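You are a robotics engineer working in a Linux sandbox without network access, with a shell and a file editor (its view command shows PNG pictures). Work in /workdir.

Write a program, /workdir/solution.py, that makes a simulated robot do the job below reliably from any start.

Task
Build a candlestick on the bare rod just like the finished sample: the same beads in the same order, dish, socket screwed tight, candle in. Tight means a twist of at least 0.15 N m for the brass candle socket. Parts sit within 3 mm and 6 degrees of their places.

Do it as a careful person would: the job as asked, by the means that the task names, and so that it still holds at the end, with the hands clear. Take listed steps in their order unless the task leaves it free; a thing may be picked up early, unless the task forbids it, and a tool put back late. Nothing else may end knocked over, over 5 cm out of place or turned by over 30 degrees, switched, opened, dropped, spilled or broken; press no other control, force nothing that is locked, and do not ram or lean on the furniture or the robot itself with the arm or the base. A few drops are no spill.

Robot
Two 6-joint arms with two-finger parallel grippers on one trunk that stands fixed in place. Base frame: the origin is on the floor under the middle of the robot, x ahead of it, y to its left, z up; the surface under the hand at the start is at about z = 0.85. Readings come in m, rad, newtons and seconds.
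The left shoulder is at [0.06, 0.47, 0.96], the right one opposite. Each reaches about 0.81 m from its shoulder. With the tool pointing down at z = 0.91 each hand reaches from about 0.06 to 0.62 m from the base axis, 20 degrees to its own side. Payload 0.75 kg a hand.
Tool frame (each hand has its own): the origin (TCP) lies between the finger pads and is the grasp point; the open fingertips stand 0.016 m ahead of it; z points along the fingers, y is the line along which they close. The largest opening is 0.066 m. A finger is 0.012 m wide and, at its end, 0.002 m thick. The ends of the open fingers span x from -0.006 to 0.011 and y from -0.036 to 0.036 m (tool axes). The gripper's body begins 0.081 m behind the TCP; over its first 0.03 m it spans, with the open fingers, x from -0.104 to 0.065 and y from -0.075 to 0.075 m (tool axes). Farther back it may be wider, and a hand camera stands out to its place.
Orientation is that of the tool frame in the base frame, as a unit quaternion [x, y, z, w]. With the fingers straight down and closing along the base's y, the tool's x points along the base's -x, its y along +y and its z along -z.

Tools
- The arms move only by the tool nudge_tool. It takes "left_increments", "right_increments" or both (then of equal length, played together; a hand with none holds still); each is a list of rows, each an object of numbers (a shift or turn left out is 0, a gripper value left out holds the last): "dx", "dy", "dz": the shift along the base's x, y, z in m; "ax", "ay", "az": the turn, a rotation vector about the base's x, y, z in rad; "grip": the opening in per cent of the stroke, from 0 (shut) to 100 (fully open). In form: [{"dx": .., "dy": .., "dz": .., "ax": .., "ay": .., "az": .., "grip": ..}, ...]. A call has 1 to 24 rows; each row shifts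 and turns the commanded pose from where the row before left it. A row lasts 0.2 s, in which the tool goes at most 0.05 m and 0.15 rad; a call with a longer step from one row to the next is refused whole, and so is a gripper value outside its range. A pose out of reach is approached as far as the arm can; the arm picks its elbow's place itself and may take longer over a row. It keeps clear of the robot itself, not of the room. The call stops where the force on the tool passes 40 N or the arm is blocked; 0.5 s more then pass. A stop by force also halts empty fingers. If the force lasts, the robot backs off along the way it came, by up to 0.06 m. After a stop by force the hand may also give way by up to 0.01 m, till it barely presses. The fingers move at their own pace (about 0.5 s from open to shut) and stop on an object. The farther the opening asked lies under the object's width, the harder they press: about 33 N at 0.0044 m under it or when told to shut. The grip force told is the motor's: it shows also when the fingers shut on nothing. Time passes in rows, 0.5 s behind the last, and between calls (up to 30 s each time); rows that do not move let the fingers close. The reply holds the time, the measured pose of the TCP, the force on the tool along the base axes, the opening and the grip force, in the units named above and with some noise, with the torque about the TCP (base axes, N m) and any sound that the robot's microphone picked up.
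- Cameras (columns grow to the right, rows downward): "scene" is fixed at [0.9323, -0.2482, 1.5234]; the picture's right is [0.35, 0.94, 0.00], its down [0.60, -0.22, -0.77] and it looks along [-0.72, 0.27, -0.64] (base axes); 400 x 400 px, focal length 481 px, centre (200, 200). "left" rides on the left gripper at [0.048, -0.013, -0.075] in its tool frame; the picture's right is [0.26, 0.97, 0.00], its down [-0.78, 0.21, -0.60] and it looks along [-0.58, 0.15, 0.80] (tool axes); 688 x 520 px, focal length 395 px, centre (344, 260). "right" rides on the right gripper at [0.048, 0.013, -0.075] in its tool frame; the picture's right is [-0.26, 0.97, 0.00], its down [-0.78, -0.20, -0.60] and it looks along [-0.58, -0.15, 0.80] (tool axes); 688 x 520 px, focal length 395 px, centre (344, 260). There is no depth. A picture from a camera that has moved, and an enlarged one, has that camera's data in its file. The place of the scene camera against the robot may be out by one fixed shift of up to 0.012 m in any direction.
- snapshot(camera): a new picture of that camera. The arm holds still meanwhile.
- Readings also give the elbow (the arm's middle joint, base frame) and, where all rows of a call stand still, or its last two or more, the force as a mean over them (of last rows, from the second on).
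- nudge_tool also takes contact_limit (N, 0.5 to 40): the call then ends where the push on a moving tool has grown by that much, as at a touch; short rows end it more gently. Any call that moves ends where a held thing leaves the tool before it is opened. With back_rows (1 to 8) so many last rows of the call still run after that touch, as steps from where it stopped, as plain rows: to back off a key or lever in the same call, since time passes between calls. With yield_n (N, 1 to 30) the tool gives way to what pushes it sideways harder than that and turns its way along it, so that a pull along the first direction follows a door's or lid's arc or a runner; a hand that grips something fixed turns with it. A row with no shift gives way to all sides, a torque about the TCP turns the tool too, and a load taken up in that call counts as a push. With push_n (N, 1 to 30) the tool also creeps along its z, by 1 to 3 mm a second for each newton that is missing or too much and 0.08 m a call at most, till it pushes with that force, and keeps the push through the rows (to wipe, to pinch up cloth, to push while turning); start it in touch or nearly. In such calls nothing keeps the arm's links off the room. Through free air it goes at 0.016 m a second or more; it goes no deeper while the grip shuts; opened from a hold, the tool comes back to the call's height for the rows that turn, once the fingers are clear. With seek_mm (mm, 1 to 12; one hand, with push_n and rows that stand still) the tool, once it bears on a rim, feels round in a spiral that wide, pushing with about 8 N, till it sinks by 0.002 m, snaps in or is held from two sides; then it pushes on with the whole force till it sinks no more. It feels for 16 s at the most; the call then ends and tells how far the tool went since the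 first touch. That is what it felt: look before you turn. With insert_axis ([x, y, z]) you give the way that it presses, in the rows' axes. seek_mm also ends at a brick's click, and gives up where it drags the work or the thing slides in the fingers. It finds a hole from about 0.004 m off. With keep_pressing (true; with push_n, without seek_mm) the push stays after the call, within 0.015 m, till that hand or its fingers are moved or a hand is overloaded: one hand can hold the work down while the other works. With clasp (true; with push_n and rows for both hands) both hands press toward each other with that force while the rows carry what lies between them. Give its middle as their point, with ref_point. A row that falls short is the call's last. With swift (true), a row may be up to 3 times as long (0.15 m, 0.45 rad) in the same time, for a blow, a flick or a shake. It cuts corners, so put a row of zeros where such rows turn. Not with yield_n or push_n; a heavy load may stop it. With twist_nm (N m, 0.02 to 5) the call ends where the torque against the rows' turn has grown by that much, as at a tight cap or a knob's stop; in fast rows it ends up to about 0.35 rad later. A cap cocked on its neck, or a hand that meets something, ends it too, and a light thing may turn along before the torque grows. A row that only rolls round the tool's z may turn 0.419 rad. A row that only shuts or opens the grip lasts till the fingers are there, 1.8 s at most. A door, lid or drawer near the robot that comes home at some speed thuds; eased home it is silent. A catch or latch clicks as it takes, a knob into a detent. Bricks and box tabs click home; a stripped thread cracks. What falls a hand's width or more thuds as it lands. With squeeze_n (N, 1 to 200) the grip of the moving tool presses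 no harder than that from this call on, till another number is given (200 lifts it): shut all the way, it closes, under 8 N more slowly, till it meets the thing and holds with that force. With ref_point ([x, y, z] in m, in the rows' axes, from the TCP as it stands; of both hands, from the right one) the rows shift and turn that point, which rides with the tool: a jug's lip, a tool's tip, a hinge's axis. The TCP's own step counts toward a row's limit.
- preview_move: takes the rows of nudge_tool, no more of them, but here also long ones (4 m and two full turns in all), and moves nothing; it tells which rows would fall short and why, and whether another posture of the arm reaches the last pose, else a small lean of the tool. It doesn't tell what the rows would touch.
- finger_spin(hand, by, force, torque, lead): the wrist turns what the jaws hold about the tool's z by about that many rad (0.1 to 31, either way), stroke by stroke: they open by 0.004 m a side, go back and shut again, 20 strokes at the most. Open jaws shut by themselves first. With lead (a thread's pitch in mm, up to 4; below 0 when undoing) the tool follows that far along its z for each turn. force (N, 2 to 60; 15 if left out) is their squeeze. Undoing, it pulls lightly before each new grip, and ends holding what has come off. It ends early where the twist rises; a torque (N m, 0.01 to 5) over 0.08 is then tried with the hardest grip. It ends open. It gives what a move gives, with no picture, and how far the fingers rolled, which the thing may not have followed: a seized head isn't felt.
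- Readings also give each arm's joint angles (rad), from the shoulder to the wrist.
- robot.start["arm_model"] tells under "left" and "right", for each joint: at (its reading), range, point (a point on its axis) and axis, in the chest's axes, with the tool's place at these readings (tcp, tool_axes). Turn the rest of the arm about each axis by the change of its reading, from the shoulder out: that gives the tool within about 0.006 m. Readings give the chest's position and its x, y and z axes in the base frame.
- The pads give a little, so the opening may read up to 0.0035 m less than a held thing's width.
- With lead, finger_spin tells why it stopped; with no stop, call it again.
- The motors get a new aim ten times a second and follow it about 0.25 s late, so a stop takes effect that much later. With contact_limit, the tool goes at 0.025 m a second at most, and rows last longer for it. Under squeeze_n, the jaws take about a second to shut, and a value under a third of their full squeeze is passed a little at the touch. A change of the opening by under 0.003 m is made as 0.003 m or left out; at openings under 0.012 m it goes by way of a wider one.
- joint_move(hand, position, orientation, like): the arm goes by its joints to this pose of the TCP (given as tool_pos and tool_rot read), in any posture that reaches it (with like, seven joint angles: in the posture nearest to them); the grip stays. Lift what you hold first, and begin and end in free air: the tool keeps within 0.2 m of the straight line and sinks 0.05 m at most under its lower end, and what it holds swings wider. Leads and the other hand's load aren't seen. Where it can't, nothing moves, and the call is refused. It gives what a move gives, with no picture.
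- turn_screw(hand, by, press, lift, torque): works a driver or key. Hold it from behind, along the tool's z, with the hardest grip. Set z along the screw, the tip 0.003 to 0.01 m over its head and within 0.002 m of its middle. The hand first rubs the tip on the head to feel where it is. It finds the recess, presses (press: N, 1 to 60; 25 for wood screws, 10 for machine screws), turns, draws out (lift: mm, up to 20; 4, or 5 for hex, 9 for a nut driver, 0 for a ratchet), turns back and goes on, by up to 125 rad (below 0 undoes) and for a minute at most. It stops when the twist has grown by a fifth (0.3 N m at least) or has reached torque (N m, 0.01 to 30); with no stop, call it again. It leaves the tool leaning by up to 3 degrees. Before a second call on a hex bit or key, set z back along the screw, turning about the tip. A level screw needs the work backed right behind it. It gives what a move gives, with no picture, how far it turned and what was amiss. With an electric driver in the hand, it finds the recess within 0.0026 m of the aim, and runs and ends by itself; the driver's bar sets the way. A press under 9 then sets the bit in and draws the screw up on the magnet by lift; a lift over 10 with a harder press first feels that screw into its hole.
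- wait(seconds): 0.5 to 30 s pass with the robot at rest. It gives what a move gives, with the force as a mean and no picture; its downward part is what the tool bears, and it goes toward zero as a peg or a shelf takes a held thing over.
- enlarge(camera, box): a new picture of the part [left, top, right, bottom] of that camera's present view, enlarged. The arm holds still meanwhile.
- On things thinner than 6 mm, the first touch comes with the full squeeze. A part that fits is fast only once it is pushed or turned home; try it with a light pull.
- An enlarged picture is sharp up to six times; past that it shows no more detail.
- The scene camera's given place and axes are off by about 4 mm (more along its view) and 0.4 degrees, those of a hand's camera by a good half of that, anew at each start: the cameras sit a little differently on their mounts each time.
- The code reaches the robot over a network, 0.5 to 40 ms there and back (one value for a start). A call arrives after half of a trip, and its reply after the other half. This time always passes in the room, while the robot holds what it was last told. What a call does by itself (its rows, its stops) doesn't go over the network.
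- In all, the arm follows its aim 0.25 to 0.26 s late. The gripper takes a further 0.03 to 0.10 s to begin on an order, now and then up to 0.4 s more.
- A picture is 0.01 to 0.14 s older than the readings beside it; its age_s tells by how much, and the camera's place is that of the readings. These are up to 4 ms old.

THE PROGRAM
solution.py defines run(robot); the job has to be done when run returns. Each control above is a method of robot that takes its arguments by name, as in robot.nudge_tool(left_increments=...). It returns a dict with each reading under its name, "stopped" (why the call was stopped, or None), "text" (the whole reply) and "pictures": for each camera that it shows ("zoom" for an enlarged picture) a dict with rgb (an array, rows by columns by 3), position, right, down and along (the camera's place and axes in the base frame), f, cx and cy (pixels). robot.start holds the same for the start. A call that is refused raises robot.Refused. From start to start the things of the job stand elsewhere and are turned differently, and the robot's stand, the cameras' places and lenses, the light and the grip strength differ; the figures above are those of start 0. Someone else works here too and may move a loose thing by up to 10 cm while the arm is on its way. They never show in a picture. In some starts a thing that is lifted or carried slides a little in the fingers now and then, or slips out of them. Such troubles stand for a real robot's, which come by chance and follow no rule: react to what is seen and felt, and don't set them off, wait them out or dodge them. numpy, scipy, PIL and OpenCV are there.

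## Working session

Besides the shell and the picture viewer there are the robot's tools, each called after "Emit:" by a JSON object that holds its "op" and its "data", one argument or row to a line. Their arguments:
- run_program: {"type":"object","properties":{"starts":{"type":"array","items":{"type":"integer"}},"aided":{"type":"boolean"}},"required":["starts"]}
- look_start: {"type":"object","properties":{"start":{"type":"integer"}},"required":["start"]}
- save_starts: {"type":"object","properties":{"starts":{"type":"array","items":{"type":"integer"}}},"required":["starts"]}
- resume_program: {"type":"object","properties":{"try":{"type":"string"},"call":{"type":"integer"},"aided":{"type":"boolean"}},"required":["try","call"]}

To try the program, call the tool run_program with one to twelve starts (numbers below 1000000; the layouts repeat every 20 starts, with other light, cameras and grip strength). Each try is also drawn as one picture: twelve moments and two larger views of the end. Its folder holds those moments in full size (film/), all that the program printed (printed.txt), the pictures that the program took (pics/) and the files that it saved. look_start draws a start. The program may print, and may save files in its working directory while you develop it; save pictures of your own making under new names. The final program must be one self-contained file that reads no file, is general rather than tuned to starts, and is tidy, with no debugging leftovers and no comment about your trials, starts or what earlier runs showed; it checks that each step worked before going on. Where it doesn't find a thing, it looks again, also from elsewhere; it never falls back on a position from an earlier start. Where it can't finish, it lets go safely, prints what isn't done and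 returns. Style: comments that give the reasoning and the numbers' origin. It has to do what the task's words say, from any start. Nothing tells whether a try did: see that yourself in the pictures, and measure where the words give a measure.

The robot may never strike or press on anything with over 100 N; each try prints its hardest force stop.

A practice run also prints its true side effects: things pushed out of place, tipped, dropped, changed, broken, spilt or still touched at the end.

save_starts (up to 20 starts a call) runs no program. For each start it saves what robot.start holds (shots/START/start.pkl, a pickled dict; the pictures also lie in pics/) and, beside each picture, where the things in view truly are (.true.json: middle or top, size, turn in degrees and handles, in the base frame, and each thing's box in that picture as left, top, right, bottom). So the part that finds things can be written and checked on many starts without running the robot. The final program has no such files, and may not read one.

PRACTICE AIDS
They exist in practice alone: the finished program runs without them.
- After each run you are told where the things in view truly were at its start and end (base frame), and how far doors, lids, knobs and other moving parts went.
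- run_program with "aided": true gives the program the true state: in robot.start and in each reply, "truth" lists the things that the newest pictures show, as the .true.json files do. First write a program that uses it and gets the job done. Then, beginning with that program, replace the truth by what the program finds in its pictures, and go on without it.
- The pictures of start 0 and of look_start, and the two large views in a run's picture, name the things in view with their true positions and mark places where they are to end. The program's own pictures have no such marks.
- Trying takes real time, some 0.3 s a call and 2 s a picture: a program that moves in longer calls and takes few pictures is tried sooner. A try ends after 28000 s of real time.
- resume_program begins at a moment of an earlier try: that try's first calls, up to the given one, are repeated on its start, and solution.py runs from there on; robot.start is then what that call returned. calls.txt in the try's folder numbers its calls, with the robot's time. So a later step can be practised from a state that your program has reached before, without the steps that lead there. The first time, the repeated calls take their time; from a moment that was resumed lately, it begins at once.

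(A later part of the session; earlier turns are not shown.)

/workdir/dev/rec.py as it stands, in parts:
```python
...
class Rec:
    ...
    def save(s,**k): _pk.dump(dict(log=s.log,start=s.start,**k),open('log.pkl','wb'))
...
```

Emit:
{"op": "run_program", "data": {
  "starts": [21309,22410,23511,24612,25713,26814,27915,28016,29108,31203,32306,33419]
}}

```text
start 21309: the program ran to its end; ended at 1076 s after 867 calls; force stops 0; side effects: none; picture: runs/053_start21309/film.png
truly, at the start (base frame, m): candlestick foot middle [0.303, 0.098, 0.939], turned 9.0 degrees; teal cone bead middle [0.36, -0.174, 0.86], turned -18.0 degrees; yellow ball bead middle [0.298, 0.207, 0.863], turned -8.0 degrees; purple ring bead middle [0.421, -0.015, 0.857], turned -65.0 degrees; pink drum bead middle [0.29, 0.326, 0.861], turned 28.0 degrees; black disc bead middle [0.278, -0.003, 0.856], turned -86.0 degrees; orange spindle bead middle [0.361, 0.201, 0.86], turned -97.0 degrees; green ball bead middle [0.278, -0.139, 0.863], turned -131.0 degrees; grey drip dish middle [0.438, 0.2, 0.855], turned -93.0 degrees; cream candle middle [0.277, -0.277, 0.89], turned 55.0 degrees; brass candle socket middle [0.334, -0.105, 0.865], turned -121.0 degrees; steel plate middle [0.583, -0.453, 0.864], turned -90.0 degrees; steel plate middle [0.583, -0.452, 0.86], turned -90.0 degrees; finished sample candlestick middle [0.405, 0.301, 0.98], turned -86.0 degrees; scale tare button middle [0.544, -0.185, 0.869], slid to -0.0 (shut 0.0, open 0.002); clean paper cup middle [0.54, 0.335, 0.892], turned -95.0 degrees
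truly, at the end (base frame, m): candlestick foot middle [0.302, 0.102, 0.939], turned 8.0 degrees; teal cone bead middle [0.302, 0.103, 0.884], turned -55.0 degrees; yellow ball bead middle [0.302, 0.102, 0.907], turned -33.0 degrees; purple ring bead middle [0.302, 0.103, 0.927], turned -22.0 degrees; pink drum bead middle [0.301, 0.102, 0.945], turned 68.0 degrees; black disc bead middle [0.302, 0.102, 0.962], turned -51.0 degrees; orange spindle bead middle [0.302, 0.102, 0.978], turned -143.0 degrees; green ball bead middle [0.302, 0.102, 1.001], turned -131.0 degrees; grey drip dish middle [0.302, 0.102, 1.018], turned 156.0 degrees; cream candle middle [0.302, 0.102, 1.07], turned 105.0 degrees; brass candle socket middle [0.302, 0.102, 1.033], turned -161.0 degrees; finished sample candlestick middle [0.405, 0.301, 0.98], turned -86.0 degrees; clean paper cup middle [0.54, 0.335, 0.892], turned -95.0 degrees; clean paper cup middle [0.55, 0.24, 0.892], turned -40.0 degrees; candle block middle [0.438, -0.12, 0.862], turned -90.0 degrees
truly, parts that move: scale tare button slides from 0 (shut) to 2 (open) mm: -0 at the start, -0 to -0 on the way, -0 at the end
The teal bead is in place.
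The yellow bead is in place.
The purple bead is in place.
The pink bead is in place.
The black bead is in place.
The orange bead is in place.
The green bead is in place.
The dish is in place.
The socket is in place.
The candle is in place.
The socket is tight: at least 0.163 N m.

start 22410: the program ran to its end; ended at 946 s after 756 calls; force stops 0; side effects: none; picture: runs/053_start22410/film.png
truly, at the start (base frame, m): candlestick foot middle [0.321, 0.027, 0.939], turned -89.0 degrees; teal cone bead middle [0.288, -0.163, 0.86], turned 77.0 degrees; yellow ball bead middle [0.279, 0.128, 0.863], turned -83.0 degrees; purple ring bead middle [0.442, -0.064, 0.857], turned -88.0 degrees; pink drum bead middle [0.278, 0.217, 0.861], turned -157.0 degrees; black disc bead middle [0.288, -0.09, 0.856], turned -96.0 degrees; orange spindle bead middle [0.357, 0.142, 0.86], turned -99.0 degrees; green ball bead middle [0.334, -0.334, 0.863], turned 164.0 degrees; grey drip dish middle [0.43, 0.116, 0.855], turned -82.0 degrees; cream candle middle [0.36, -0.239, 0.89], turned 130.0 degrees; brass candle socket middle [0.252, -0.248, 0.865], turned -173.0 degrees; finished sample candlestick middle [0.408, 0.247, 0.98], turned -93.0 degrees; blue ball bead middle [0.356, -0.08, 0.863], turned -90.0 degrees; candle block middle [0.438, -0.17, 0.862], turned -90.0 degrees; red ring bead middle [0.452, 0.03, 0.857], turned -90.0 degrees; clean paper cup middle [0.55, 0.19, 0.892], turned -40.0 degrees
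truly, at the end (base frame, m): candlestick foot middle [0.321, 0.028, 0.939], turned -89.0 degrees; teal cone bead middle [0.321, 0.028, 0.884], turned 114.0 degrees; yellow ball bead middle [0.321, 0.028, 0.907], turned -33.0 degrees; purple ring bead middle [0.321, 0.028, 0.927], turned -73.0 degrees; pink drum bead middle [0.32, 0.028, 0.945], turned -110.0 degrees; black disc bead middle [0.32, 0.028, 0.962], turned -54.0 degrees; orange spindle bead middle [0.321, 0.028, 0.978], turned -152.0 degrees; green ball bead middle [0.32, 0.028, 1.001], turned -122.0 degrees; grey drip dish middle [0.32, 0.028, 1.018], turned -129.0 degrees; cream candle middle [0.32, 0.028, 1.07], turned 120.0 degrees; brass candle socket middle [0.321, 0.028, 1.033], turned -159.0 degrees; finished sample candlestick middle [0.408, 0.247, 0.98], turned -93.0 degrees; candle block middle [0.438, -0.17, 0.862], turned -90.0 degrees; blue ball bead middle [0.356, -0.08, 0.863], turned -90.0 degrees; scale tare button middle [0.544, -0.235, 0.869], slid to -0.0 (shut 0.0, open 0.002)
truly, parts that move: scale tare button slides from 0 (shut) to 2 (open) mm: -0 at the start, -0 to -0 on the way, -0 at the end
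The teal bead is in place.
The yellow bead is in place.
The purple bead is in place.
The pink bead is in place.
The black bead is in place.
The orange bead is in place.
The green bead is in place.
The dish is in place.
The socket is in place.
The candle is in place.
The socket is tight: at least 0.184 N m.

start 23511: the program ran to its end; ended at 1015 s after 799 calls; force stops 0; side effects: none; picture: runs/053_start23511/film.png
truly, at the start (base frame, m): candlestick foot middle [0.365, 0.063, 0.939], turned -91.0 degrees; teal cone bead middle [0.316, -0.132, 0.86], turned 136.0 degrees; yellow ball bead middle [0.409, 0.189, 0.863], turned 135.0 degrees; purple ring bead middle [0.511, -0.01, 0.857], turned -82.0 degrees; pink drum bead middle [0.331, 0.192, 0.861], turned -65.0 degrees; black disc bead middle [0.311, -0.035, 0.856], turned -90.0 degrees; orange spindle bead middle [0.303, 0.305, 0.86], turned 175.0 degrees; green ball bead middle [0.418, -0.11, 0.863], turned -169.0 degrees; grey drip dish middle [0.489, 0.17, 0.855], turned -87.0 degrees; cream candle middle [0.391, -0.273, 0.89], turned 109.0 degrees; brass candle socket middle [0.515, -0.235, 0.865], turned -159.0 degrees; finished sample candlestick middle [0.428, 0.297, 0.98], turned -87.0 degrees; blue ball bead middle [0.406, -0.03, 0.863], turned -90.0 degrees; candle block middle [0.488, -0.12, 0.862], turned -90.0 degrees; red ring bead middle [0.502, 0.08, 0.857], turned -90.0 degrees; clean paper cup middle [0.6, 0.24, 0.892], turned -40.0 degrees
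truly, at the end (base frame, m): candlestick foot middle [0.365, 0.064, 0.939], turned -92.0 degrees; teal cone bead middle [0.365, 0.064, 0.884], turned -168.0 degrees; yellow ball bead middle [0.366, 0.064, 0.907], turned 105.0 degrees; purple ring bead middle [0.365, 0.063, 0.927], turned -71.0 degrees; pink drum bead middle [0.364, 0.064, 0.945], turned -97.0 degrees; black disc bead middle [0.365, 0.063, 0.962], turned -57.0 degrees; orange spindle bead middle [0.365, 0.063, 0.978], turned -165.0 degrees; green ball bead middle [0.365, 0.064, 1.001], turned -120.0 degrees; grey drip dish middle [0.365, 0.064, 1.018], turned -137.0 degrees; cream candle middle [0.365, 0.064, 1.07], turned 100.0 degrees; brass candle socket middle [0.365, 0.064, 1.033], turned -134.0 degrees; finished sample candlestick middle [0.428, 0.297, 0.98], turned -87.0 degrees
truly, parts that move: scale tare button slides from 0 (shut) to 2 (open) mm: -0 at the start, -0 to -0 on the way, -0 at the end
Setback: it isn't where it was.
The teal bead is in place.
The yellow bead is in place.
The purple bead is in place.
The pink bead is in place.
The black bead is in place.
The orange bead is in place.
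The green bead is in place.
The dish is in place.
The socket is in place.
The candle is in place.
The socket is tight: at least 0.165 N m.

start 24612: the program ran to its end; ended at 967 s after 777 calls; force stops 0; side effects: none; picture: runs/053_start24612/film.png
truly, at the start (base frame, m): candlestick foot middle [0.338, -0.024, 0.939], turned -91.0 degrees; teal cone bead middle [0.295, -0.207, 0.86], turned 75.0 degrees; yellow ball bead middle [0.242, -0.06, 0.863], turned -91.0 degrees; purple ring bead middle [0.442, -0.136, 0.857], turned -89.0 degrees; pink drum bead middle [0.282, 0.208, 0.861], turned -26.0 degrees; black disc bead middle [0.278, -0.131, 0.856], turned -95.0 degrees; orange spindle bead middle [0.272, 0.124, 0.86], turned -58.0 degrees; green ball bead middle [0.363, -0.241, 0.863], turned -29.0 degrees; grey drip dish middle [0.377, 0.089, 0.854], turned -58.0 degrees; cream candle middle [0.345, -0.358, 0.89], turned 115.0 degrees; brass candle socket middle [0.448, -0.335, 0.865], turned 158.0 degrees; blue ball bead middle [0.356, -0.13, 0.863], turned -90.0 degrees; finished sample candlestick middle [0.41, 0.208, 0.98], turned -75.0 degrees; candle block middle [0.438, -0.22, 0.862], turned -90.0 degrees; red ring bead middle [0.452, -0.02, 0.857], turned -90.0 degrees; clean paper cup middle [0.54, 0.045, 0.892], turned -125.0 degrees
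truly, at the end (base frame, m): candlestick foot middle [0.338, -0.026, 0.939], turned -93.0 degrees; teal cone bead middle [0.337, -0.027, 0.884], turned 100.0 degrees; yellow ball bead middle [0.338, -0.026, 0.907], turned -94.0 degrees; purple ring bead middle [0.338, -0.026, 0.927], turned -133.0 degrees; pink drum bead middle [0.338, -0.026, 0.945], turned -7.0 degrees; black disc bead middle [0.338, -0.026, 0.962], turned -109.0 degrees; orange spindle bead middle [0.338, -0.026, 0.978], turned -66.0 degrees; green ball bead middle [0.338, -0.026, 1.001], turned 30.0 degrees; grey drip dish middle [0.338, -0.027, 1.018], turned -78.0 degrees; cream candle middle [0.338, -0.026, 1.07], turned -174.0 degrees; brass candle socket middle [0.338, -0.026, 1.033], turned 98.0 degrees; finished sample candlestick middle [0.41, 0.208, 0.98], turned -75.0 degrees; candle block middle [0.438, -0.22, 0.862], turned -90.0 degrees; blue ball bead middle [0.356, -0.13, 0.863], turned -90.0 degrees; scale tare button middle [0.544, -0.285, 0.869], slid to -0.0 (shut 0.0, open 0.002); clean paper cup middle [0.54, 0.235, 0.892], turned -95.0 degrees
truly, parts that move: scale tare button slides from 0 (shut) to 2 (open) mm: -0 at the start, -0 to -0 on the way, -0 at the end
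The teal bead is in place.
The yellow bead is in place.
The purple bead is in place.
The pink bead is in place.
The black bead is in place.
The orange bead is in place.
The green bead is in place.
The dish is in place.
The socket is in place.
The candle is in place.
The socket is tight: at least 0.167 N m.

start 25713: the program ran to its end; ended at 971 s after 811 calls; force stops 0; side effects: none; picture: runs/053_start25713/film.png
truly, at the start (base frame, m): candlestick foot middle [0.318, -0.067, 0.939], turned -21.0 degrees; teal cone bead middle [0.291, -0.279, 0.86], turned -17.0 degrees; yellow ball bead middle [0.304, 0.15, 0.863], turned 85.0 degrees; purple ring bead middle [0.444, -0.139, 0.857], turned -80.0 degrees; pink drum bead middle [0.282, 0.061, 0.861], turned 72.0 degrees; black disc bead middle [0.269, -0.18, 0.856], turned -85.0 degrees; orange spindle bead middle [0.352, 0.042, 0.86], turned -88.0 degrees; green ball bead middle [0.414, -0.362, 0.863], turned 61.0 degrees; grey drip dish middle [0.444, 0.015, 0.855], turned -88.0 degrees; cream candle middle [0.256, -0.374, 0.89], turned -108.0 degrees; brass candle socket middle [0.378, -0.297, 0.865], turned 139.0 degrees; finished sample candlestick middle [0.416, 0.148, 0.98], turned -79.0 degrees; blue ball bead middle [0.356, -0.18, 0.863], turned -90.0 degrees; candle block middle [0.438, -0.27, 0.862], turned -90.0 degrees; red ring bead middle [0.452, -0.07, 0.857], turned -90.0 degrees; clean paper cup middle [0.55, -0.1, 0.892], turned -80.0 degrees
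truly, at the end (base frame, m): candlestick foot middle [0.318, -0.068, 0.939], turned -22.0 degrees; teal cone bead middle [0.317, -0.068, 0.884], turned 67.0 degrees; yellow ball bead middle [0.318, -0.068, 0.907], turned 99.0 degrees; purple ring bead middle [0.318, -0.067, 0.927], turned -81.0 degrees; pink drum bead middle [0.317, -0.067, 0.945], turned 30.0 degrees; black disc bead middle [0.318, -0.068, 0.962], turned -25.0 degrees; orange spindle bead middle [0.318, -0.068, 0.978], turned -131.0 degrees; green ball bead middle [0.318, -0.068, 1.001], turned 60.0 degrees; grey drip dish middle [0.318, -0.067, 1.018], turned -139.0 degrees; cream candle middle [0.318, -0.068, 1.07], turned -111.0 degrees; brass candle socket middle [0.318, -0.068, 1.033], turned 174.0 degrees; blue ball bead middle [0.356, -0.18, 0.863], turned -90.0 degrees; candle block middle [0.438, -0.27, 0.862], turned -90.0 degrees; finished sample candlestick middle [0.416, 0.148, 0.98], turned -79.0 degrees; scale tare button middle [0.544, -0.335, 0.869], slid to -0.0 (shut 0.0, open 0.002)
truly, parts that move: scale tare button slides from 0 (shut) to 2 (open) mm: -0 at the start, -0 to -0 on the way, -0 at the end
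The teal bead is in place.
The yellow bead is in place.
The purple bead is in place.
The pink bead is in place.
The black bead is in place.
The orange bead is in place.
The green bead is in place.
The dish is in place.
The socket is in place.
The candle is in place.
The socket is tight: at least 0.179 N m.

start 26814: the program ran to its end; ended at 939 s after 753 calls; force stops 0; side effects: none; picture: runs/053_start26814/film.png
truly, at the start (base frame, m): candlestick foot middle [0.381, 0.083, 0.939], turned -90.0 degrees; teal cone bead middle [0.414, -0.27, 0.86], turned -11.0 degrees; yellow ball bead middle [0.332, 0.338, 0.863], turned -136.0 degrees; purple ring bead middle [0.483, -0.002, 0.857], turned -70.0 degrees; pink drum bead middle [0.333, 0.258, 0.861], turned -76.0 degrees; black disc bead middle [0.34, -0.039, 0.856], turned -99.0 degrees; orange spindle bead middle [0.36, 0.18, 0.86], turned -101.0 degrees; green ball bead middle [0.404, -0.101, 0.863], turned -147.0 degrees; grey drip dish middle [0.451, 0.187, 0.855], turned -76.0 degrees; cream candle middle [0.4, -0.206, 0.89], turned -45.0 degrees; brass candle socket middle [0.492, -0.237, 0.865], turned -156.0 degrees; blue ball bead middle [0.406, -0.03, 0.863], turned -90.0 degrees; finished sample candlestick middle [0.46, 0.3, 0.98], turned -75.0 degrees; candle block middle [0.488, -0.12, 0.862], turned -90.0 degrees; red ring bead middle [0.502, 0.08, 0.857], turned -90.0 degrees; clean paper cup middle [0.59, 0.335, 0.892], turned -95.0 degrees
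truly, at the end (base frame, m): candlestick foot middle [0.38, 0.083, 0.939], turned -91.0 degrees; teal cone bead middle [0.38, 0.083, 0.884], turned -4.0 degrees; yellow ball bead middle [0.38, 0.083, 0.907], turned -94.0 degrees; purple ring bead middle [0.38, 0.083, 0.927], turned -48.0 degrees; pink drum bead middle [0.38, 0.083, 0.945], turned -31.0 degrees; black disc bead middle [0.38, 0.083, 0.962], turned -120.0 degrees; orange spindle bead middle [0.381, 0.084, 0.978], turned -74.0 degrees; green ball bead middle [0.381, 0.083, 1.001], turned -135.0 degrees; grey drip dish middle [0.38, 0.083, 1.018], turned -122.0 degrees; cream candle middle [0.38, 0.083, 1.07], turned 12.0 degrees; brass candle socket middle [0.38, 0.083, 1.033], turned 156.0 degrees; finished sample candlestick middle [0.46, 0.3, 0.98], turned -75.0 degrees
truly, parts that move: scale tare button slides from 0 (shut) to 2 (open) mm: -0 at the start, -0 to -0 on the way, -0 at the end
The teal bead is in place.
The yellow bead is in place.
The purple bead is in place.
The pink bead is in place.
The black bead is in place.
The orange bead is in place.
The green bead is in place.
The dish is in place.
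The socket is in place.
The candle is in place.
The socket is tight: at least 0.170 N m.

start 27915: the program ran to its end; ended at 971 s after 786 calls; force stops 0; side effects: none; picture: runs/053_start27915/film.png
truly, at the start (base frame, m): candlestick foot middle [0.346, -0.037, 0.939], turned -90.0 degrees; teal cone bead middle [0.359, -0.215, 0.86], turned -2.0 degrees; yellow ball bead middle [0.242, 0.091, 0.863], turned -104.0 degrees; purple ring bead middle [0.444, -0.11, 0.857], turned -88.0 degrees; pink drum bead middle [0.271, 0.176, 0.861], turned -119.0 degrees; black disc bead middle [0.25, -0.006, 0.856], turned 87.0 degrees; orange spindle bead middle [0.309, 0.096, 0.86], turned -83.0 degrees; green ball bead middle [0.287, -0.203, 0.863], turned 97.0 degrees; grey drip dish middle [0.409, 0.089, 0.855], turned -110.0 degrees; cream candle middle [0.268, -0.148, 0.89], turned -34.0 degrees; brass candle socket middle [0.339, -0.333, 0.865], turned 165.0 degrees; finished sample candlestick middle [0.38, 0.207, 0.98], turned -73.0 degrees; blue ball bead middle [0.356, -0.13, 0.863], turned -90.0 degrees; red ring bead middle [0.452, -0.02, 0.857], turned -90.0 degrees; candle block middle [0.438, -0.22, 0.862], turned -90.0 degrees; clean paper cup middle [0.54, 0.045, 0.892], turned -125.0 degrees
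truly, at the end (base frame, m): candlestick foot middle [0.346, -0.037, 0.939], turned -89.0 degrees; teal cone bead middle [0.346, -0.037, 0.884], turned 60.0 degrees; yellow ball bead middle [0.346, -0.037, 0.907], turned -115.0 degrees; purple ring bead middle [0.346, -0.037, 0.927], turned -75.0 degrees; pink drum bead middle [0.345, -0.037, 0.945], turned -118.0 degrees; black disc bead middle [0.345, -0.037, 0.962], turned 57.0 degrees; orange spindle bead middle [0.345, -0.037, 0.978], turned -77.0 degrees; green ball bead middle [0.346, -0.038, 1.001], turned 63.0 degrees; grey drip dish middle [0.346, -0.038, 1.018], turned -167.0 degrees; cream candle middle [0.346, -0.038, 1.07], turned -29.0 degrees; brass candle socket middle [0.346, -0.037, 1.033], turned -157.0 degrees; finished sample candlestick middle [0.38, 0.207, 0.98], turned -73.0 degrees; candle block middle [0.438, -0.22, 0.862], turned -90.0 degrees; blue ball bead middle [0.356, -0.13, 0.863], turned -90.0 degrees; scale tare button middle [0.544, -0.285, 0.869], slid to -0.0 (shut 0.0, open 0.002); clean paper cup middle [0.54, 0.235, 0.892], turned -95.0 degrees
truly, parts that move: scale tare button slides from 0 (shut) to 2 (open) mm: -0 at the start, -0 to -0 on the way, -0 at the end
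The teal bead is in place.
The yellow bead is in place.
The purple bead is in place.
The pink bead is in place.
The black bead is in place.
The orange bead is in place.
The green bead is in place.
The dish is in place.
The socket is in place.
The candle is in place.
The socket is tight: at least 0.167 N m.

start 28016: the program ran to its end; ended at 981 s after 793 calls; force stops 0; side effects: none; picture: runs/053_start28016/film.png
truly, at the start (base frame, m): candlestick foot middle [0.375, -0.027, 0.939], turned -97.0 degrees; teal cone bead middle [0.43, -0.305, 0.86], turned 54.0 degrees; yellow ball bead middle [0.309, 0.089, 0.863], turned -88.0 degrees; purple ring bead middle [0.496, -0.099, 0.857], turned -5.0 degrees; pink drum bead middle [0.31, 0.205, 0.861], turned 89.0 degrees; black disc bead middle [0.331, -0.137, 0.856], turned 73.0 degrees; orange spindle bead middle [0.404, 0.083, 0.86], turned -84.0 degrees; green ball bead middle [0.332, -0.318, 0.863], turned -110.0 degrees; grey drip dish middle [0.479, 0.054, 0.855], turned -97.0 degrees; cream candle middle [0.456, -0.405, 0.89], turned -156.0 degrees; brass candle socket middle [0.353, -0.232, 0.865], turned -45.0 degrees; finished sample candlestick middle [0.409, 0.193, 0.98], turned -97.0 degrees; blue ball bead middle [0.406, -0.13, 0.863], turned -90.0 degrees; candle block middle [0.488, -0.22, 0.862], turned -90.0 degrees; red ring bead middle [0.502, -0.02, 0.857], turned -90.0 degrees; clean paper cup middle [0.6, 0.14, 0.892], turned -40.0 degrees
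truly, at the end (base frame, m): candlestick foot middle [0.373, -0.028, 0.939], turned -99.0 degrees; teal cone bead middle [0.374, -0.028, 0.884], turned 117.0 degrees; yellow ball bead middle [0.374, -0.029, 0.907], turned -111.0 degrees; purple ring bead middle [0.374, -0.029, 0.927], turned -3.0 degrees; pink drum bead middle [0.374, -0.028, 0.945], turned 36.0 degrees; black disc bead middle [0.373, -0.028, 0.962], turned 116.0 degrees; orange spindle bead middle [0.373, -0.028, 0.978], turned -141.0 degrees; green ball bead middle [0.373, -0.028, 1.001], turned -48.0 degrees; grey drip dish middle [0.374, -0.028, 1.018], turned -91.0 degrees; cream candle middle [0.373, -0.028, 1.07], turned -75.0 degrees; brass candle socket middle [0.373, -0.028, 1.033], turned -34.0 degrees; finished sample candlestick middle [0.409, 0.193, 0.98], turned -97.0 degrees; blue ball bead middle [0.406, -0.13, 0.863], turned -90.0 degrees; candle block middle [0.488, -0.22, 0.862], turned -90.0 degrees
truly, parts that move: scale tare button slides from 0 (shut) to 2 (open) mm: -0 at the start, -0 to -0 on the way, -0 at the end
The teal bead is in place.
The yellow bead is in place.
The purple bead is in place.
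The pink bead is in place.
The black bead is in place.
The orange bead is in place.
The green bead is in place.
The dish is in place.
The socket is in place.
The candle is in place.
The socket is tight: at least 0.169 N m.

start 29108: the program ran to its end; ended at 973 s after 792 calls; force stops 0; side effects: none; picture: runs/053_start29108/film.png
truly, at the start (base frame, m): candlestick foot middle [0.405, -0.032, 0.939], turned -95.0 degrees; teal cone bead middle [0.327, -0.287, 0.86], turned -30.0 degrees; yellow ball bead middle [0.317, 0.106, 0.863], turned -129.0 degrees; purple ring bead middle [0.474, -0.134, 0.857], turned -86.0 degrees; pink drum bead middle [0.318, 0.187, 0.861], turned -104.0 degrees; black disc bead middle [0.303, 0.014, 0.856], turned 1.0 degrees; orange spindle bead middle [0.406, 0.079, 0.86], turned -94.0 degrees; green ball bead middle [0.39, -0.384, 0.863], turned 0.0 degrees; grey drip dish middle [0.487, 0.076, 0.855], turned -82.0 degrees; cream candle middle [0.335, -0.168, 0.89], turned -72.0 degrees; brass candle socket middle [0.371, -0.222, 0.865], turned -99.0 degrees; blue ball bead middle [0.406, -0.13, 0.863], turned -90.0 degrees; finished sample candlestick middle [0.443, 0.188, 0.98], turned -83.0 degrees; red ring bead middle [0.502, -0.02, 0.857], turned -90.0 degrees; candle block middle [0.488, -0.22, 0.862], turned -90.0 degrees; clean paper cup middle [0.6, -0.05, 0.892], turned -80.0 degrees
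truly, at the end (base frame, m): candlestick foot middle [0.405, -0.035, 0.939], turned -96.0 degrees; teal cone bead middle [0.405, -0.035, 0.884], turned 45.0 degrees; yellow ball bead middle [0.405, -0.035, 0.907], turned -125.0 degrees; purple ring bead middle [0.405, -0.035, 0.927], turned -124.0 degrees; pink drum bead middle [0.405, -0.035, 0.945], turned -70.0 degrees; black disc bead middle [0.405, -0.035, 0.962], turned 24.0 degrees; orange spindle bead middle [0.405, -0.035, 0.978], turned -135.0 degrees; green ball bead middle [0.405, -0.035, 1.001], turned 79.0 degrees; grey drip dish middle [0.405, -0.036, 1.018], turned -66.0 degrees; cream candle middle [0.404, -0.035, 1.07], turned -32.0 degrees; brass candle socket middle [0.405, -0.035, 1.033], turned -162.0 degrees; finished sample candlestick middle [0.443, 0.188, 0.98], turned -83.0 degrees; blue ball bead middle [0.406, -0.13, 0.863], turned -90.0 degrees; candle block middle [0.488, -0.22, 0.862], turned -90.0 degrees
truly, parts that move: scale tare button slides from 0 (shut) to 2 (open) mm: -0 at the start, -0 to -0 on the way, -0 at the end
The teal bead is in place.
The yellow bead is in place.
The purple bead is in place.
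The pink bead is in place.
The black bead is in place.
The orange bead is in place.
The green bead is in place.
The dish is in place.
The socket is in place.
The candle is in place.
The socket is tight: at least 0.188 N m.

start 31203: the program ran to its end; ended at 1004 s after 800 calls; force stops 0; side effects: none; picture: runs/053_start31203/film.png
truly, at the start (base frame, m): candlestick foot middle [0.447, -0.078, 0.939], turned -95.0 degrees; teal cone bead middle [0.366, -0.271, 0.86], turned -92.0 degrees; yellow ball bead middle [0.405, 0.023, 0.863], turned -86.0 degrees; purple ring bead middle [0.546, -0.136, 0.857], turned -89.0 degrees; pink drum bead middle [0.383, 0.195, 0.861], turned -56.0 degrees; black disc bead middle [0.363, -0.181, 0.856], turned -87.0 degrees; orange spindle bead middle [0.382, 0.104, 0.86], turned 94.0 degrees; green ball bead middle [0.475, -0.38, 0.863], turned 102.0 degrees; grey drip dish middle [0.488, 0.035, 0.855], turned -103.0 degrees; cream candle middle [0.452, -0.246, 0.89], turned -72.0 degrees; brass candle socket middle [0.543, -0.413, 0.865], turned -52.0 degrees; finished sample candlestick middle [0.498, 0.14, 0.98], turned -87.0 degrees; blue ball bead middle [0.456, -0.18, 0.863], turned -90.0 degrees; red ring bead middle [0.552, -0.07, 0.857], turned -90.0 degrees; candle block middle [0.538, -0.27, 0.862], turned -90.0 degrees; clean paper cup middle [0.65, 0.09, 0.892], turned -40.0 degrees
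truly, at the end (base frame, m): candlestick foot middle [0.447, -0.078, 0.939], turned -95.0 degrees; teal cone bead middle [0.447, -0.079, 0.884], turned -16.0 degrees; yellow ball bead middle [0.447, -0.079, 0.907], turned -56.0 degrees; purple ring bead middle [0.447, -0.078, 0.927], turned -102.0 degrees; pink drum bead middle [0.447, -0.078, 0.945], turned -115.0 degrees; black disc bead middle [0.448, -0.079, 0.962], turned -45.0 degrees; orange spindle bead middle [0.447, -0.079, 0.978], turned 70.0 degrees; green ball bead middle [0.447, -0.078, 1.001], turned 176.0 degrees; grey drip dish middle [0.448, -0.078, 1.018], turned -83.0 degrees; cream candle middle [0.447, -0.078, 1.07], turned -22.0 degrees; brass candle socket middle [0.447, -0.078, 1.033], turned -14.0 degrees; blue ball bead middle [0.456, -0.18, 0.863], turned -90.0 degrees; finished sample candlestick middle [0.498, 0.14, 0.98], turned -87.0 degrees; candle block middle [0.538, -0.27, 0.862], turned -90.0 degrees
truly, parts that move: scale tare button slides from 0 (shut) to 2 (open) mm: -0 at the start, -0 to -0 on the way, -0 at the end
The teal bead is in place.
The yellow bead is in place.
The purple bead is in place.
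The pink bead is in place.
The black bead is in place.
Setback: stopped in row 6 (right hand): the held thing left the tool; the commanded pose is now the measured one.
The orange bead is in place.
The green bead is in place.
The dish is in place.
The socket is in place.
The candle is in place.
The socket is tight: at least 0.165 N m.

start 32306: the program ran to its end; ended at 992 s after 780 calls; force stops 0; side effects: none; picture: runs/053_start32306/film.png
truly, at the start (base frame, m): candlestick foot middle [0.445, 0.08, 0.939], turned -90.0 degrees; teal cone bead middle [0.427, -0.1, 0.86], turned 12.0 degrees; yellow ball bead middle [0.359, 0.053, 0.863], turned -134.0 degrees; purple ring bead middle [0.376, 0.204, 0.857], turned -1.0 degrees; pink drum bead middle [0.406, 0.274, 0.861], turned -7.0 degrees; black disc bead middle [0.397, -0.026, 0.856], turned -91.0 degrees; orange spindle bead middle [0.448, 0.189, 0.86], turned -75.0 degrees; green ball bead middle [0.544, -0.25, 0.863], turned -71.0 degrees; grey drip dish middle [0.534, 0.193, 0.855], turned -89.0 degrees; cream candle middle [0.398, -0.216, 0.89], turned 15.0 degrees; brass candle socket middle [0.428, -0.161, 0.865], turned 29.0 degrees; finished sample candlestick middle [0.509, 0.31, 0.98], turned -77.0 degrees; blue ball bead middle [0.456, -0.03, 0.863], turned -90.0 degrees; red ring bead middle [0.552, 0.08, 0.857], turned -90.0 degrees; candle block middle [0.538, -0.12, 0.862], turned -90.0 degrees; clean paper cup middle [0.65, 0.24, 0.892], turned -40.0 degrees
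truly, at the end (base frame, m): candlestick foot middle [0.447, 0.078, 0.939], turned -94.0 degrees; teal cone bead middle [0.446, 0.077, 0.884], turned 20.0 degrees; yellow ball bead middle [0.446, 0.077, 0.907], turned -146.0 degrees; purple ring bead middle [0.446, 0.078, 0.927], turned -34.0 degrees; pink drum bead middle [0.446, 0.078, 0.945], turned -45.0 degrees; black disc bead middle [0.446, 0.078, 0.962], turned -114.0 degrees; orange spindle bead middle [0.446, 0.078, 0.978], turned -117.0 degrees; green ball bead middle [0.447, 0.078, 1.001], turned -80.0 degrees; grey drip dish middle [0.446, 0.078, 1.018], turned -120.0 degrees; cream candle middle [0.447, 0.078, 1.07], turned 45.0 degrees; brass candle socket middle [0.447, 0.078, 1.033], turned 22.0 degrees; finished sample candlestick middle [0.509, 0.31, 0.98], turned -77.0 degrees
truly, parts that move: scale tare button slides from 0 (shut) to 2 (open) mm: -0 at the start, -0 to -0 on the way, -0 at the end
The teal bead is in place.
The yellow bead is in place.
The purple bead is in place.
The pink bead is in place.
The black bead is in place.
The orange bead is in place.
The green bead is in place.
The dish is in place.
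The socket is in place.
The candle is in place.
The socket is tight: at least 0.163 N m.

start 33419: the program ran to its end; ended at 980 s after 762 calls; force stops 0; side effects: none; picture: runs/053_start33419/film.png
truly, at the start (base frame, m): candlestick foot middle [0.348, -0.032, 0.939], turned -92.0 degrees; teal cone bead middle [0.276, -0.201, 0.86], turned 87.0 degrees; yellow ball bead middle [0.258, -0.059, 0.863], turned 117.0 degrees; purple ring bead middle [0.455, -0.107, 0.857], turned -76.0 degrees; pink drum bead middle [0.285, 0.213, 0.861], turned 118.0 degrees; black disc bead middle [0.288, -0.13, 0.856], turned -90.0 degrees; orange spindle bead middle [0.308, 0.079, 0.86], turned 11.0 degrees; green ball bead middle [0.449, -0.302, 0.863], turned 57.0 degrees; grey drip dish middle [0.407, 0.075, 0.855], turned -83.0 degrees; cream candle middle [0.38, -0.21, 0.896], turned -120.0 degrees; brass candle socket middle [0.345, -0.381, 0.865], turned -85.0 degrees; blue ball bead middle [0.356, -0.13, 0.863], turned -90.0 degrees; candle block middle [0.38, -0.21, 0.862], turned -120.0 degrees; finished sample candlestick middle [0.415, 0.209, 0.98], turned -69.0 degrees; red ring bead middle [0.452, -0.02, 0.857], turned -90.0 degrees; clean paper cup middle [0.55, -0.05, 0.892], turned -80.0 degrees
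truly, at the end (base frame, m): candlestick foot middle [0.346, -0.033, 0.939], turned -93.0 degrees; teal cone bead middle [0.345, -0.033, 0.884], turned 33.0 degrees; yellow ball bead middle [0.346, -0.033, 0.907], turned 108.0 degrees; purple ring bead middle [0.346, -0.033, 0.927], turned -61.0 degrees; pink drum bead middle [0.346, -0.033, 0.945], turned 148.0 degrees; black disc bead middle [0.346, -0.033, 0.962], turned -116.0 degrees; orange spindle bead middle [0.346, -0.033, 0.978], turned 36.0 degrees; green ball bead middle [0.346, -0.033, 1.001], turned 47.0 degrees; grey drip dish middle [0.346, -0.034, 1.018], turned -122.0 degrees; cream candle middle [0.346, -0.033, 1.07], turned -68.0 degrees; brass candle socket middle [0.346, -0.033, 1.033], turned -41.0 degrees; finished sample candlestick middle [0.415, 0.209, 0.98], turned -69.0 degrees; candle block middle [0.38, -0.21, 0.862], turned -120.0 degrees; blue ball bead middle [0.356, -0.13, 0.863], turned -90.0 degrees; scale tare button middle [0.544, -0.285, 0.869], slid to -0.0 (shut 0.0, open 0.002); clean paper cup middle [0.54, 0.235, 0.892], turned -95.0 degrees
truly, parts that move: scale tare button slides from 0 (shut) to 2 (open) mm: -0 at the start, -0 to -0 on the way, -0 at the end
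The teal bead is in place.
The yellow bead is in place.
The purple bead is in place.
The pink bead is in place.
The black bead is in place.
The orange bead is in place.
The green bead is in place.
The dish is in place.
The socket is in place.
The candle is in place.
The socket is tight: at least 0.183 N m.
```

View /workdir/runs/053_start31203/film.png

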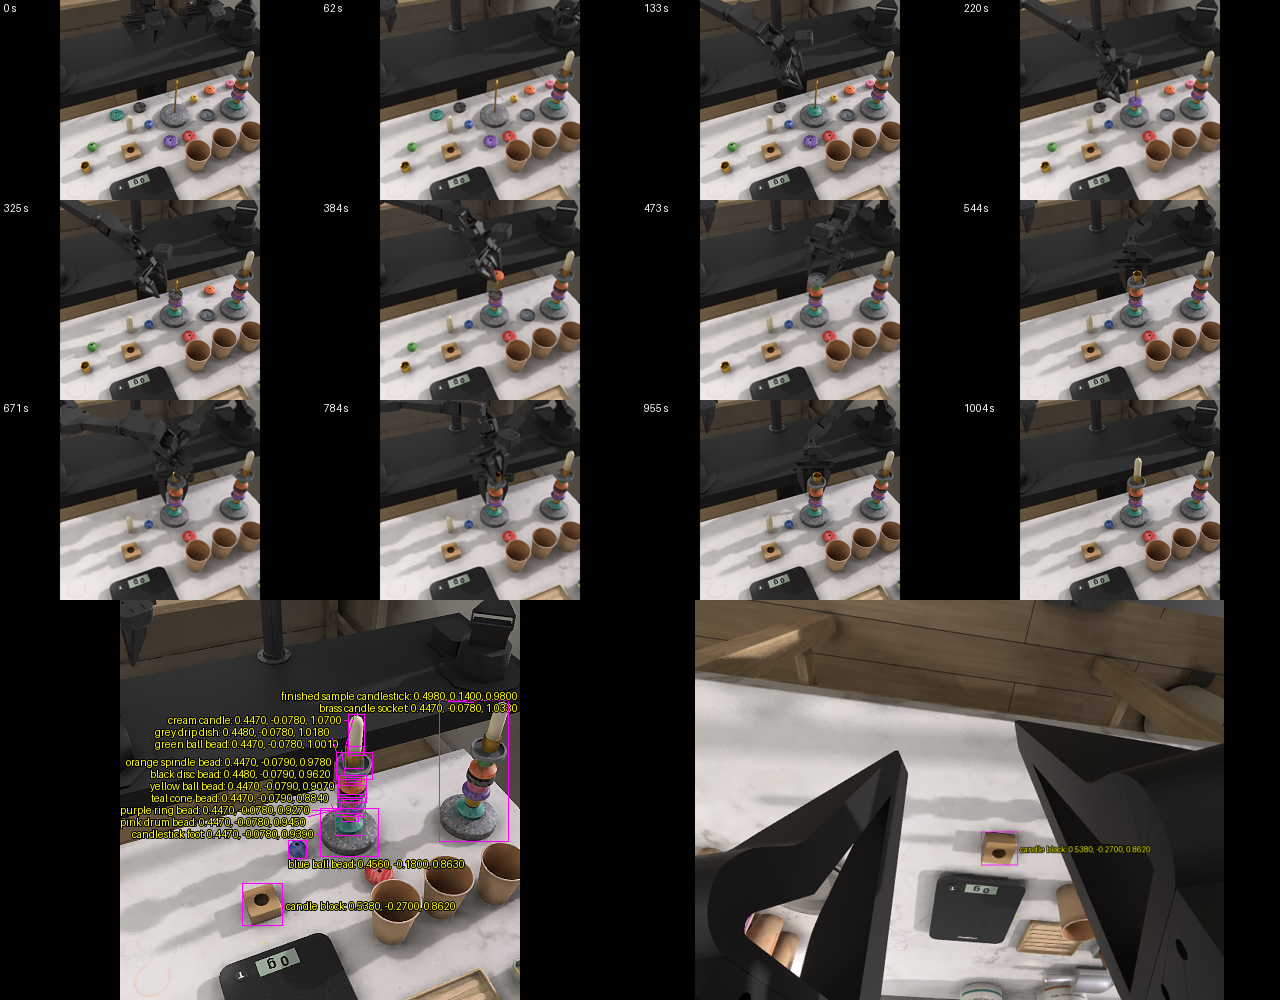

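```bash
cd /workdir && cmp solution.py /tmp/solution_053.py && ls runs/053_start31203 runs/053_start31203/film && grep -n -i -E "left the tool|thud|stopped|crack|sound" runs/053_start*/calls.txt | cut -c1-260 | head -40; head -c 1200 runs/053_start31203/calls.txt
```

```text
runs/053_start31203:
calls.txt
film
film.png
pics
printed.txt
solution.py

runs/053_start31203/film:
00_0s.png
01_62s.png
02_133s.png
03_220s.png
04_325s.png
05_384s.png
06_473s.png
07_544s.png
08_671s.png
09_784s.png
10_955s.png
11_1004s.png
1 4.7 s nudge_tool
2 9.1 s nudge_tool
3 9.1 s snapshot
4 9.3 s enlarge
5 9.4 s snapshot
6 9.9 s enlarge
7 10.0 s snapshot
8 10.4 s enlarge
9 10.4 s enlarge
10 10.5 s enlarge
11 10.6 s enlarge
12 10.7 s enlarge
13 10.8 s enlarge
14 10.8 s enlarge
15 10.9 s enlarge
16 11.2 s enlarge
17 11.3 s enlarge
18 11.4 s enlarge
19 11.6 s enlarge
20 14.1 s nudge_tool
21 15.1 s wait
22 15.2 s snapshot
23 18.7 s nudge_tool
24 19.8 s wait
25 19.8 s snapshot
26 24.0 s nudge_tool
27 25.1 s wait
28 25.1 s snapshot
29 30.8 s nudge_tool
30 31.6 s nudge_tool
31 32.6 s wait
32 32.6 s snapshot
33 36.4 s nudge_tool
34 37.4 s wait
35 37.5 s snapshot
36 42.1 s nudge_tool
37 43.1 s wait
38 43.2 s snapshot
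39 47.9 s nudge_tool
40 51.5 s nudge_tool
41 52.5 s wait
42 52.5 s snapshot
43 56.0 s nudge_tool
44 57.0 s wait
45 57.1 s snapshot
46 62.4 s nudge_tool
47 63.4 s wait
48 63.5 s snapshot
49 69.6 s nudge_tool
50 70.3 s nudge_tool
51 71.3 s wait
52 71.4 s snapshot
53 76.2 s nudge_tool
54 77.2 s wait
55 77.2 s snapshot
56 82.9 s nudge_tool
57 83.9 s wait
58 84.0 s snapshot
59 84.6 s snapshot
60 84.8 s enlarge
61 84.8 s snapshot
62 85.2 s enlarge
63 85.3 s snapshot
64 90.7 s nudge_tool
65 91.7 s wait
66 91.7 s sn
```

```bash
cd /workdir && python3 - <<'P'
import glob
from PIL import Image, ImageDraw
ds=sorted(glob.glob('runs/053_start*'))
W=400
M=Image.new('RGB',(4*W,3*W))
for i,d in enumerate(ds):
    f=sorted(glob.glob(d+'/film/11_*'))[0]
    im=Image.open(f).convert('RGB')
    im=im.resize((W,W))
    ImageDraw.Draw(im).text((4,4),d.split('start')[1],fill='yellow')
    M.paste(im,((i%4)*W,(i//4)*W))
M.save('/tmp/ends_053.png')
P
awk '$2>325 && $2<390' runs/053_start31203/calls.txt | tr '\n' ';'; echo; ls runs/053_start31203/pics | grep png | tr '\n' ' ' | cut -c1-3000
```

```text
264 330.4 s nudge_tool;265 331.8 s nudge_tool;266 332.8 s wait;267 332.8 s snapshot;268 333.1 s snapshot;269 333.9 s nudge_tool;270 335.0 s nudge_tool;271 336.4 s nudge_tool;272 337.3 s nudge_tool;273 338.1 s nudge_tool;274 339.0 s nudge_tool;275 340.7 s nudge_tool;276 341.8 s wait;277 343.3 s nudge_tool;278 345.8 s nudge_tool;279 346.9 s wait;280 347.8 s nudge_tool;281 347.8 s snapshot;282 348.9 s wait;283 349.0 s snapshot;284 349.1 s snapshot;285 349.1 s enlarge;286 354.7 s nudge_tool;287 355.9 s nudge_tool;288 355.9 s snapshot;289 355.9 s enlarge;290 356.3 s enlarge;291 361.8 s nudge_tool;292 363.6 s nudge_tool;293 364.6 s wait;294 364.6 s snapshot;295 364.9 s snapshot;296 365.9 s nudge_tool;297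 367.0 s nudge_tool;298 368.0 s nudge_tool;299 369.3 s nudge_tool;300 370.2 s nudge_tool;301 371.8 s nudge_tool;302 372.8 s wait;303 374.4 s nudge_tool;304 378.7 s nudge_tool;305 380.1 s nudge_tool;306 381.1 s wait;307 381.1 s snapshot;308 381.3 s enlarge;309 382.2 s nudge_tool;310 383.4 s nudge_tool;311 384.3 s nudge_tool;312 385.9 s nudge_tool;313 386.8 s nudge_tool;314 386.9 s snapshot;315 388.4 s nudge_tool;
000_left.png 000_right.png 000_scene.png 004_scene.png 005_zoom.png 006_scene.png 007_zoom.png 008_scene.png 009_zoom.png 010_zoom.png 011_zoom.png 012_zoom.png 013_zoom.png 014_zoom.png 015_zoom.png 016_zoom.png 017_zoom.png 018_zoom.png 019_zoom.png 020_zoom.png 024_right.png 027_right.png 031_right.png 036_right.png 040_right.png 044_right.png 049_left.png 053_left.png 057_left.png 062_left.png 066_left.png 070_left.png 071_scene.png 072_zoom.png 073_scene.png 074_zoom.png 075_scene.png 079_left.png 080_scene.png 085_right.png 086_scene.png 102_right.png 103_zoom.png 110_scene.png 113_right.png 117_right.png 118_scene.png 119_zoom.png 120_scene.png 125_right.png 126_scene.png 140_right.png 141_zoom.png 150_scene.png 159_right.png 163_right.png 164_scene.png 167_right.png 168_scene.png 181_right.png 182_zoom.png 190_scene.png 197_right.png 202_right.png 203_scene.png 207_left.png 208_scene.png 225_left.png 226_zoom.png 234_scene.png 241_left.png 245_left.png 246_scene.png 251_right.png 252_scene.png 271_right.png 272_zoom.png 279_scene.png 285_right.png 289_right.png 290_scene.png 294_right.png 295_scene.png 308_scene.png 310_right.png 311_scene.png 312_zoom.png 315_scene.png 316_zoom.png 317_zoom.png 321_right.png 322_scene.png 334_right.png 335_zoom.png 342_scene.png 347_right.png 351_right.png 352_scene.png 356_right.png 357_scene.png 370_right.png 371_zoom.png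 378_scene.png 382_right.png 386_right.png 387_scene.png 392_left.png 393_scene.png 408_left.png 409_zoom.png 416_scene.png 419_left.png 423_left.png 424_scene.png 428_right.png 429_scene.png 446_right.png 447_zoom.png 455_scene.png 459_right.png 464_right.png 469_scene.png 478_right.png 482_right.png 493_right.png 507_right.png 522_right.png 537_right.png 553_right.png 573_right.png 592_right.png 607_right.png 621_right.png 636_right.png 650_right.png 670_right.png 685_right.png 701_right.png 718_right.png 737_right.png 752_right.png 764_right.png 782_right.png 791_right.png 799_right.png 806_scene.png 811_right.png 812_scene.png 823_right.png 824_zoom.png 830_scene.png 833_right.png 840_right.png 
```

View /tmp/ends_053.png

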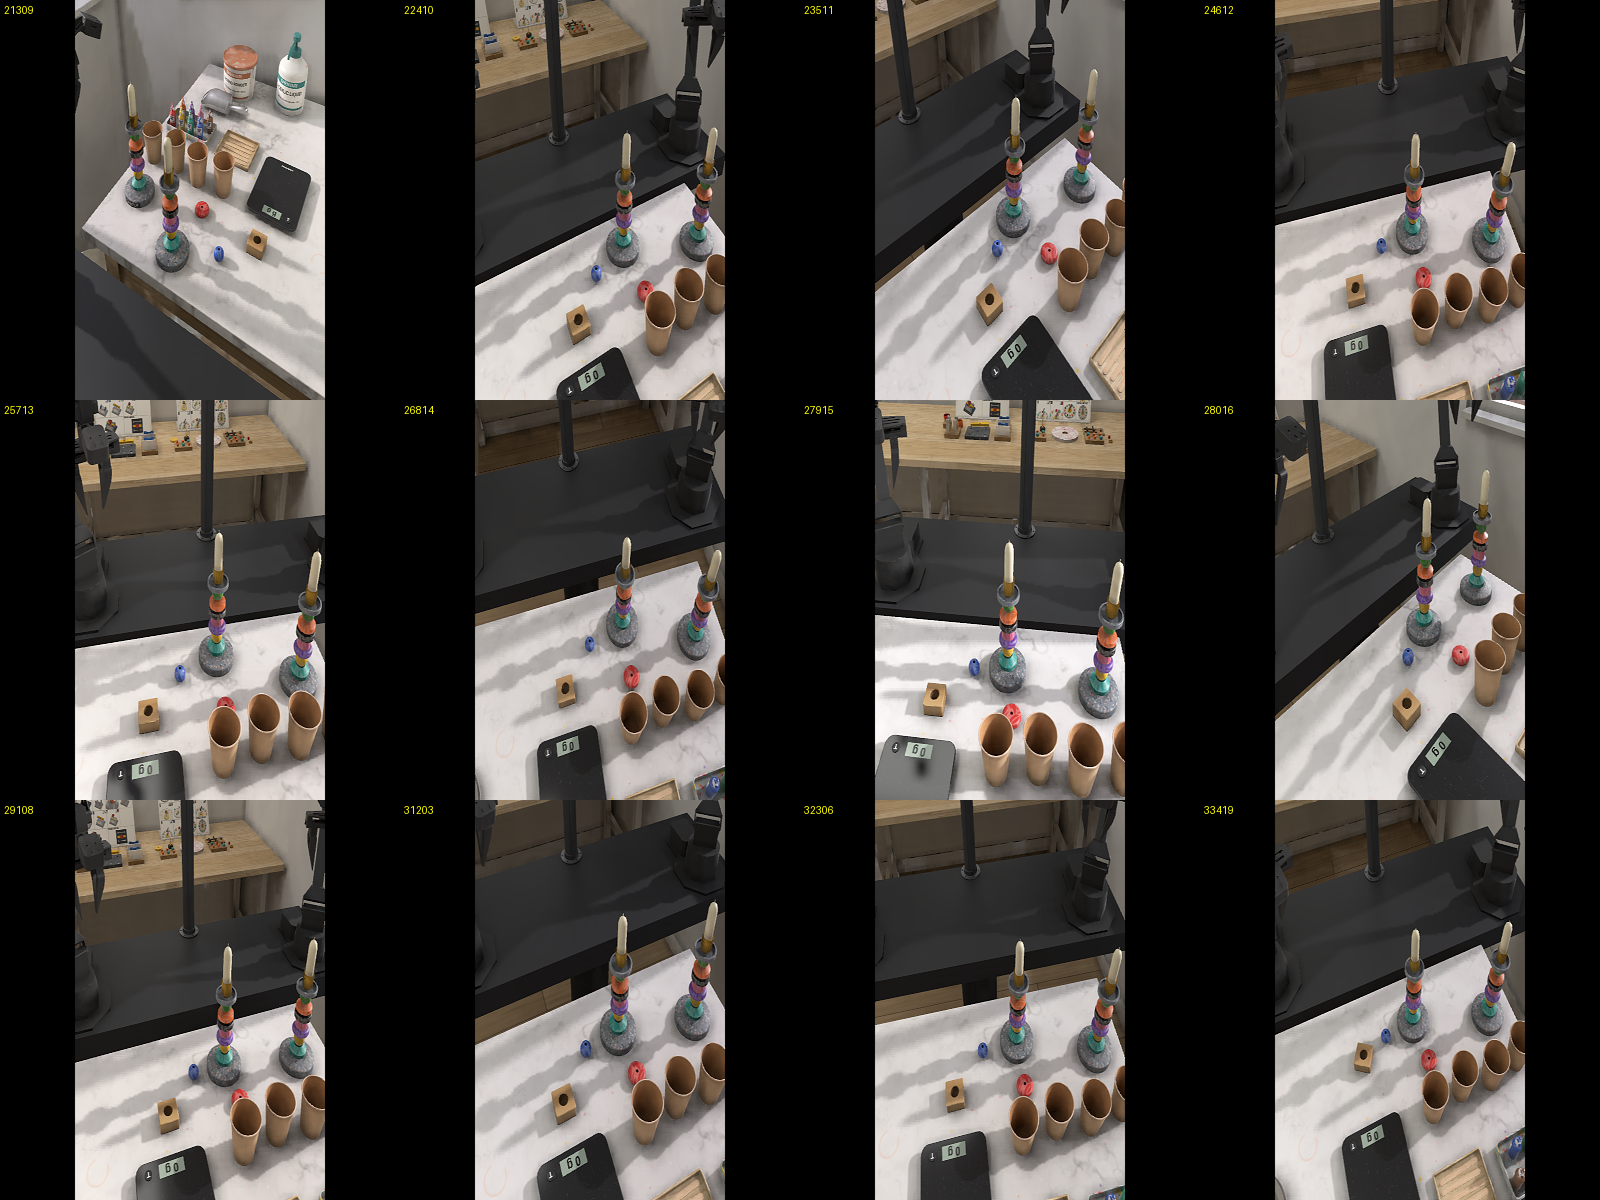

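```bash
cd /workdir && python3 - <<'P'
import glob
from PIL import Image, ImageDraw
a='runs/053_start31203/pics/'
b='runs/053_start23511/pics/'
sc=sorted(glob.glob(b+'*_scene.png'))
fs=[a+'295_scene.png',a+'308_scene.png',a+'311_scene.png',a+'315_scene.png',sc[0],sc[4],sc[7],sc[9]]
W=400
M=Image.new('RGB',(4*W,2*W))
for i,f in enumerate(fs):
    im=Image.open(f).convert('RGB').resize((W,W))
    ImageDraw.Draw(im).text((4,4),f.split('start')[1],fill='yellow')
    M.paste(im,((i%4)*W,(i//4)*W))
M.save('/tmp/slip_053.png')
P
cmp solution.py runs/053_start33419/solution.py && echo same; grep -nE "open\(|import |pickle|np\.load|imread" solution.py; sed -n 1,40p solution.py
```

```text
same
16:import collections
17:import contextlib
18:import copy
19:import functools
20:import itertools
22:import cv2
23:import numpy as np
24:from scipy.spatial.transform import Rotation
"""Builds a candlestick like the sample: beads, dish, socket screwed tight, candle.

1. The fixed camera finds the things on the table, by colour and by their fitted outlines.
2. The arms' readings are off by more than a bead's hole allows. So each hand looks at the
   beads from several postures, and the errors of both arms and all cameras are solved for.
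3. A hand camera reads the order of the beads from the sample.
4. Each part is looked at again, picked up, measured in the fingers against the rod's tip,
   lowered on, and then seen to sit in its place.
5. One hand holds the foot down while the other screws the socket on in strokes, till the
   wrist's readings prove the twist.

A step that fails is begun anew from a fresh look, with the part wherever it has got to.
Lengths are in m, angles in rad and forces in N, unless said otherwise.
"""

import collections
import contextlib
import copy
import functools
import itertools

import cv2
import numpy as np
from scipy.spatial.transform import Rotation

MM = 0.001
UP, DOWN = np.array([0.0, 0.0, 1.0]), np.array([0.0, 0.0, -1.0])
TABLE = 0.85                    # the surface's height, from the robot's description
HANDS = ("left", "right")


class Setback(Exception):
    """A step didn't work out; it is to be tried anew after a fresh look."""


class Lost(Setback):
    """The candlestick isn't where it was last seen."""


class GiveUp(Exception):
```

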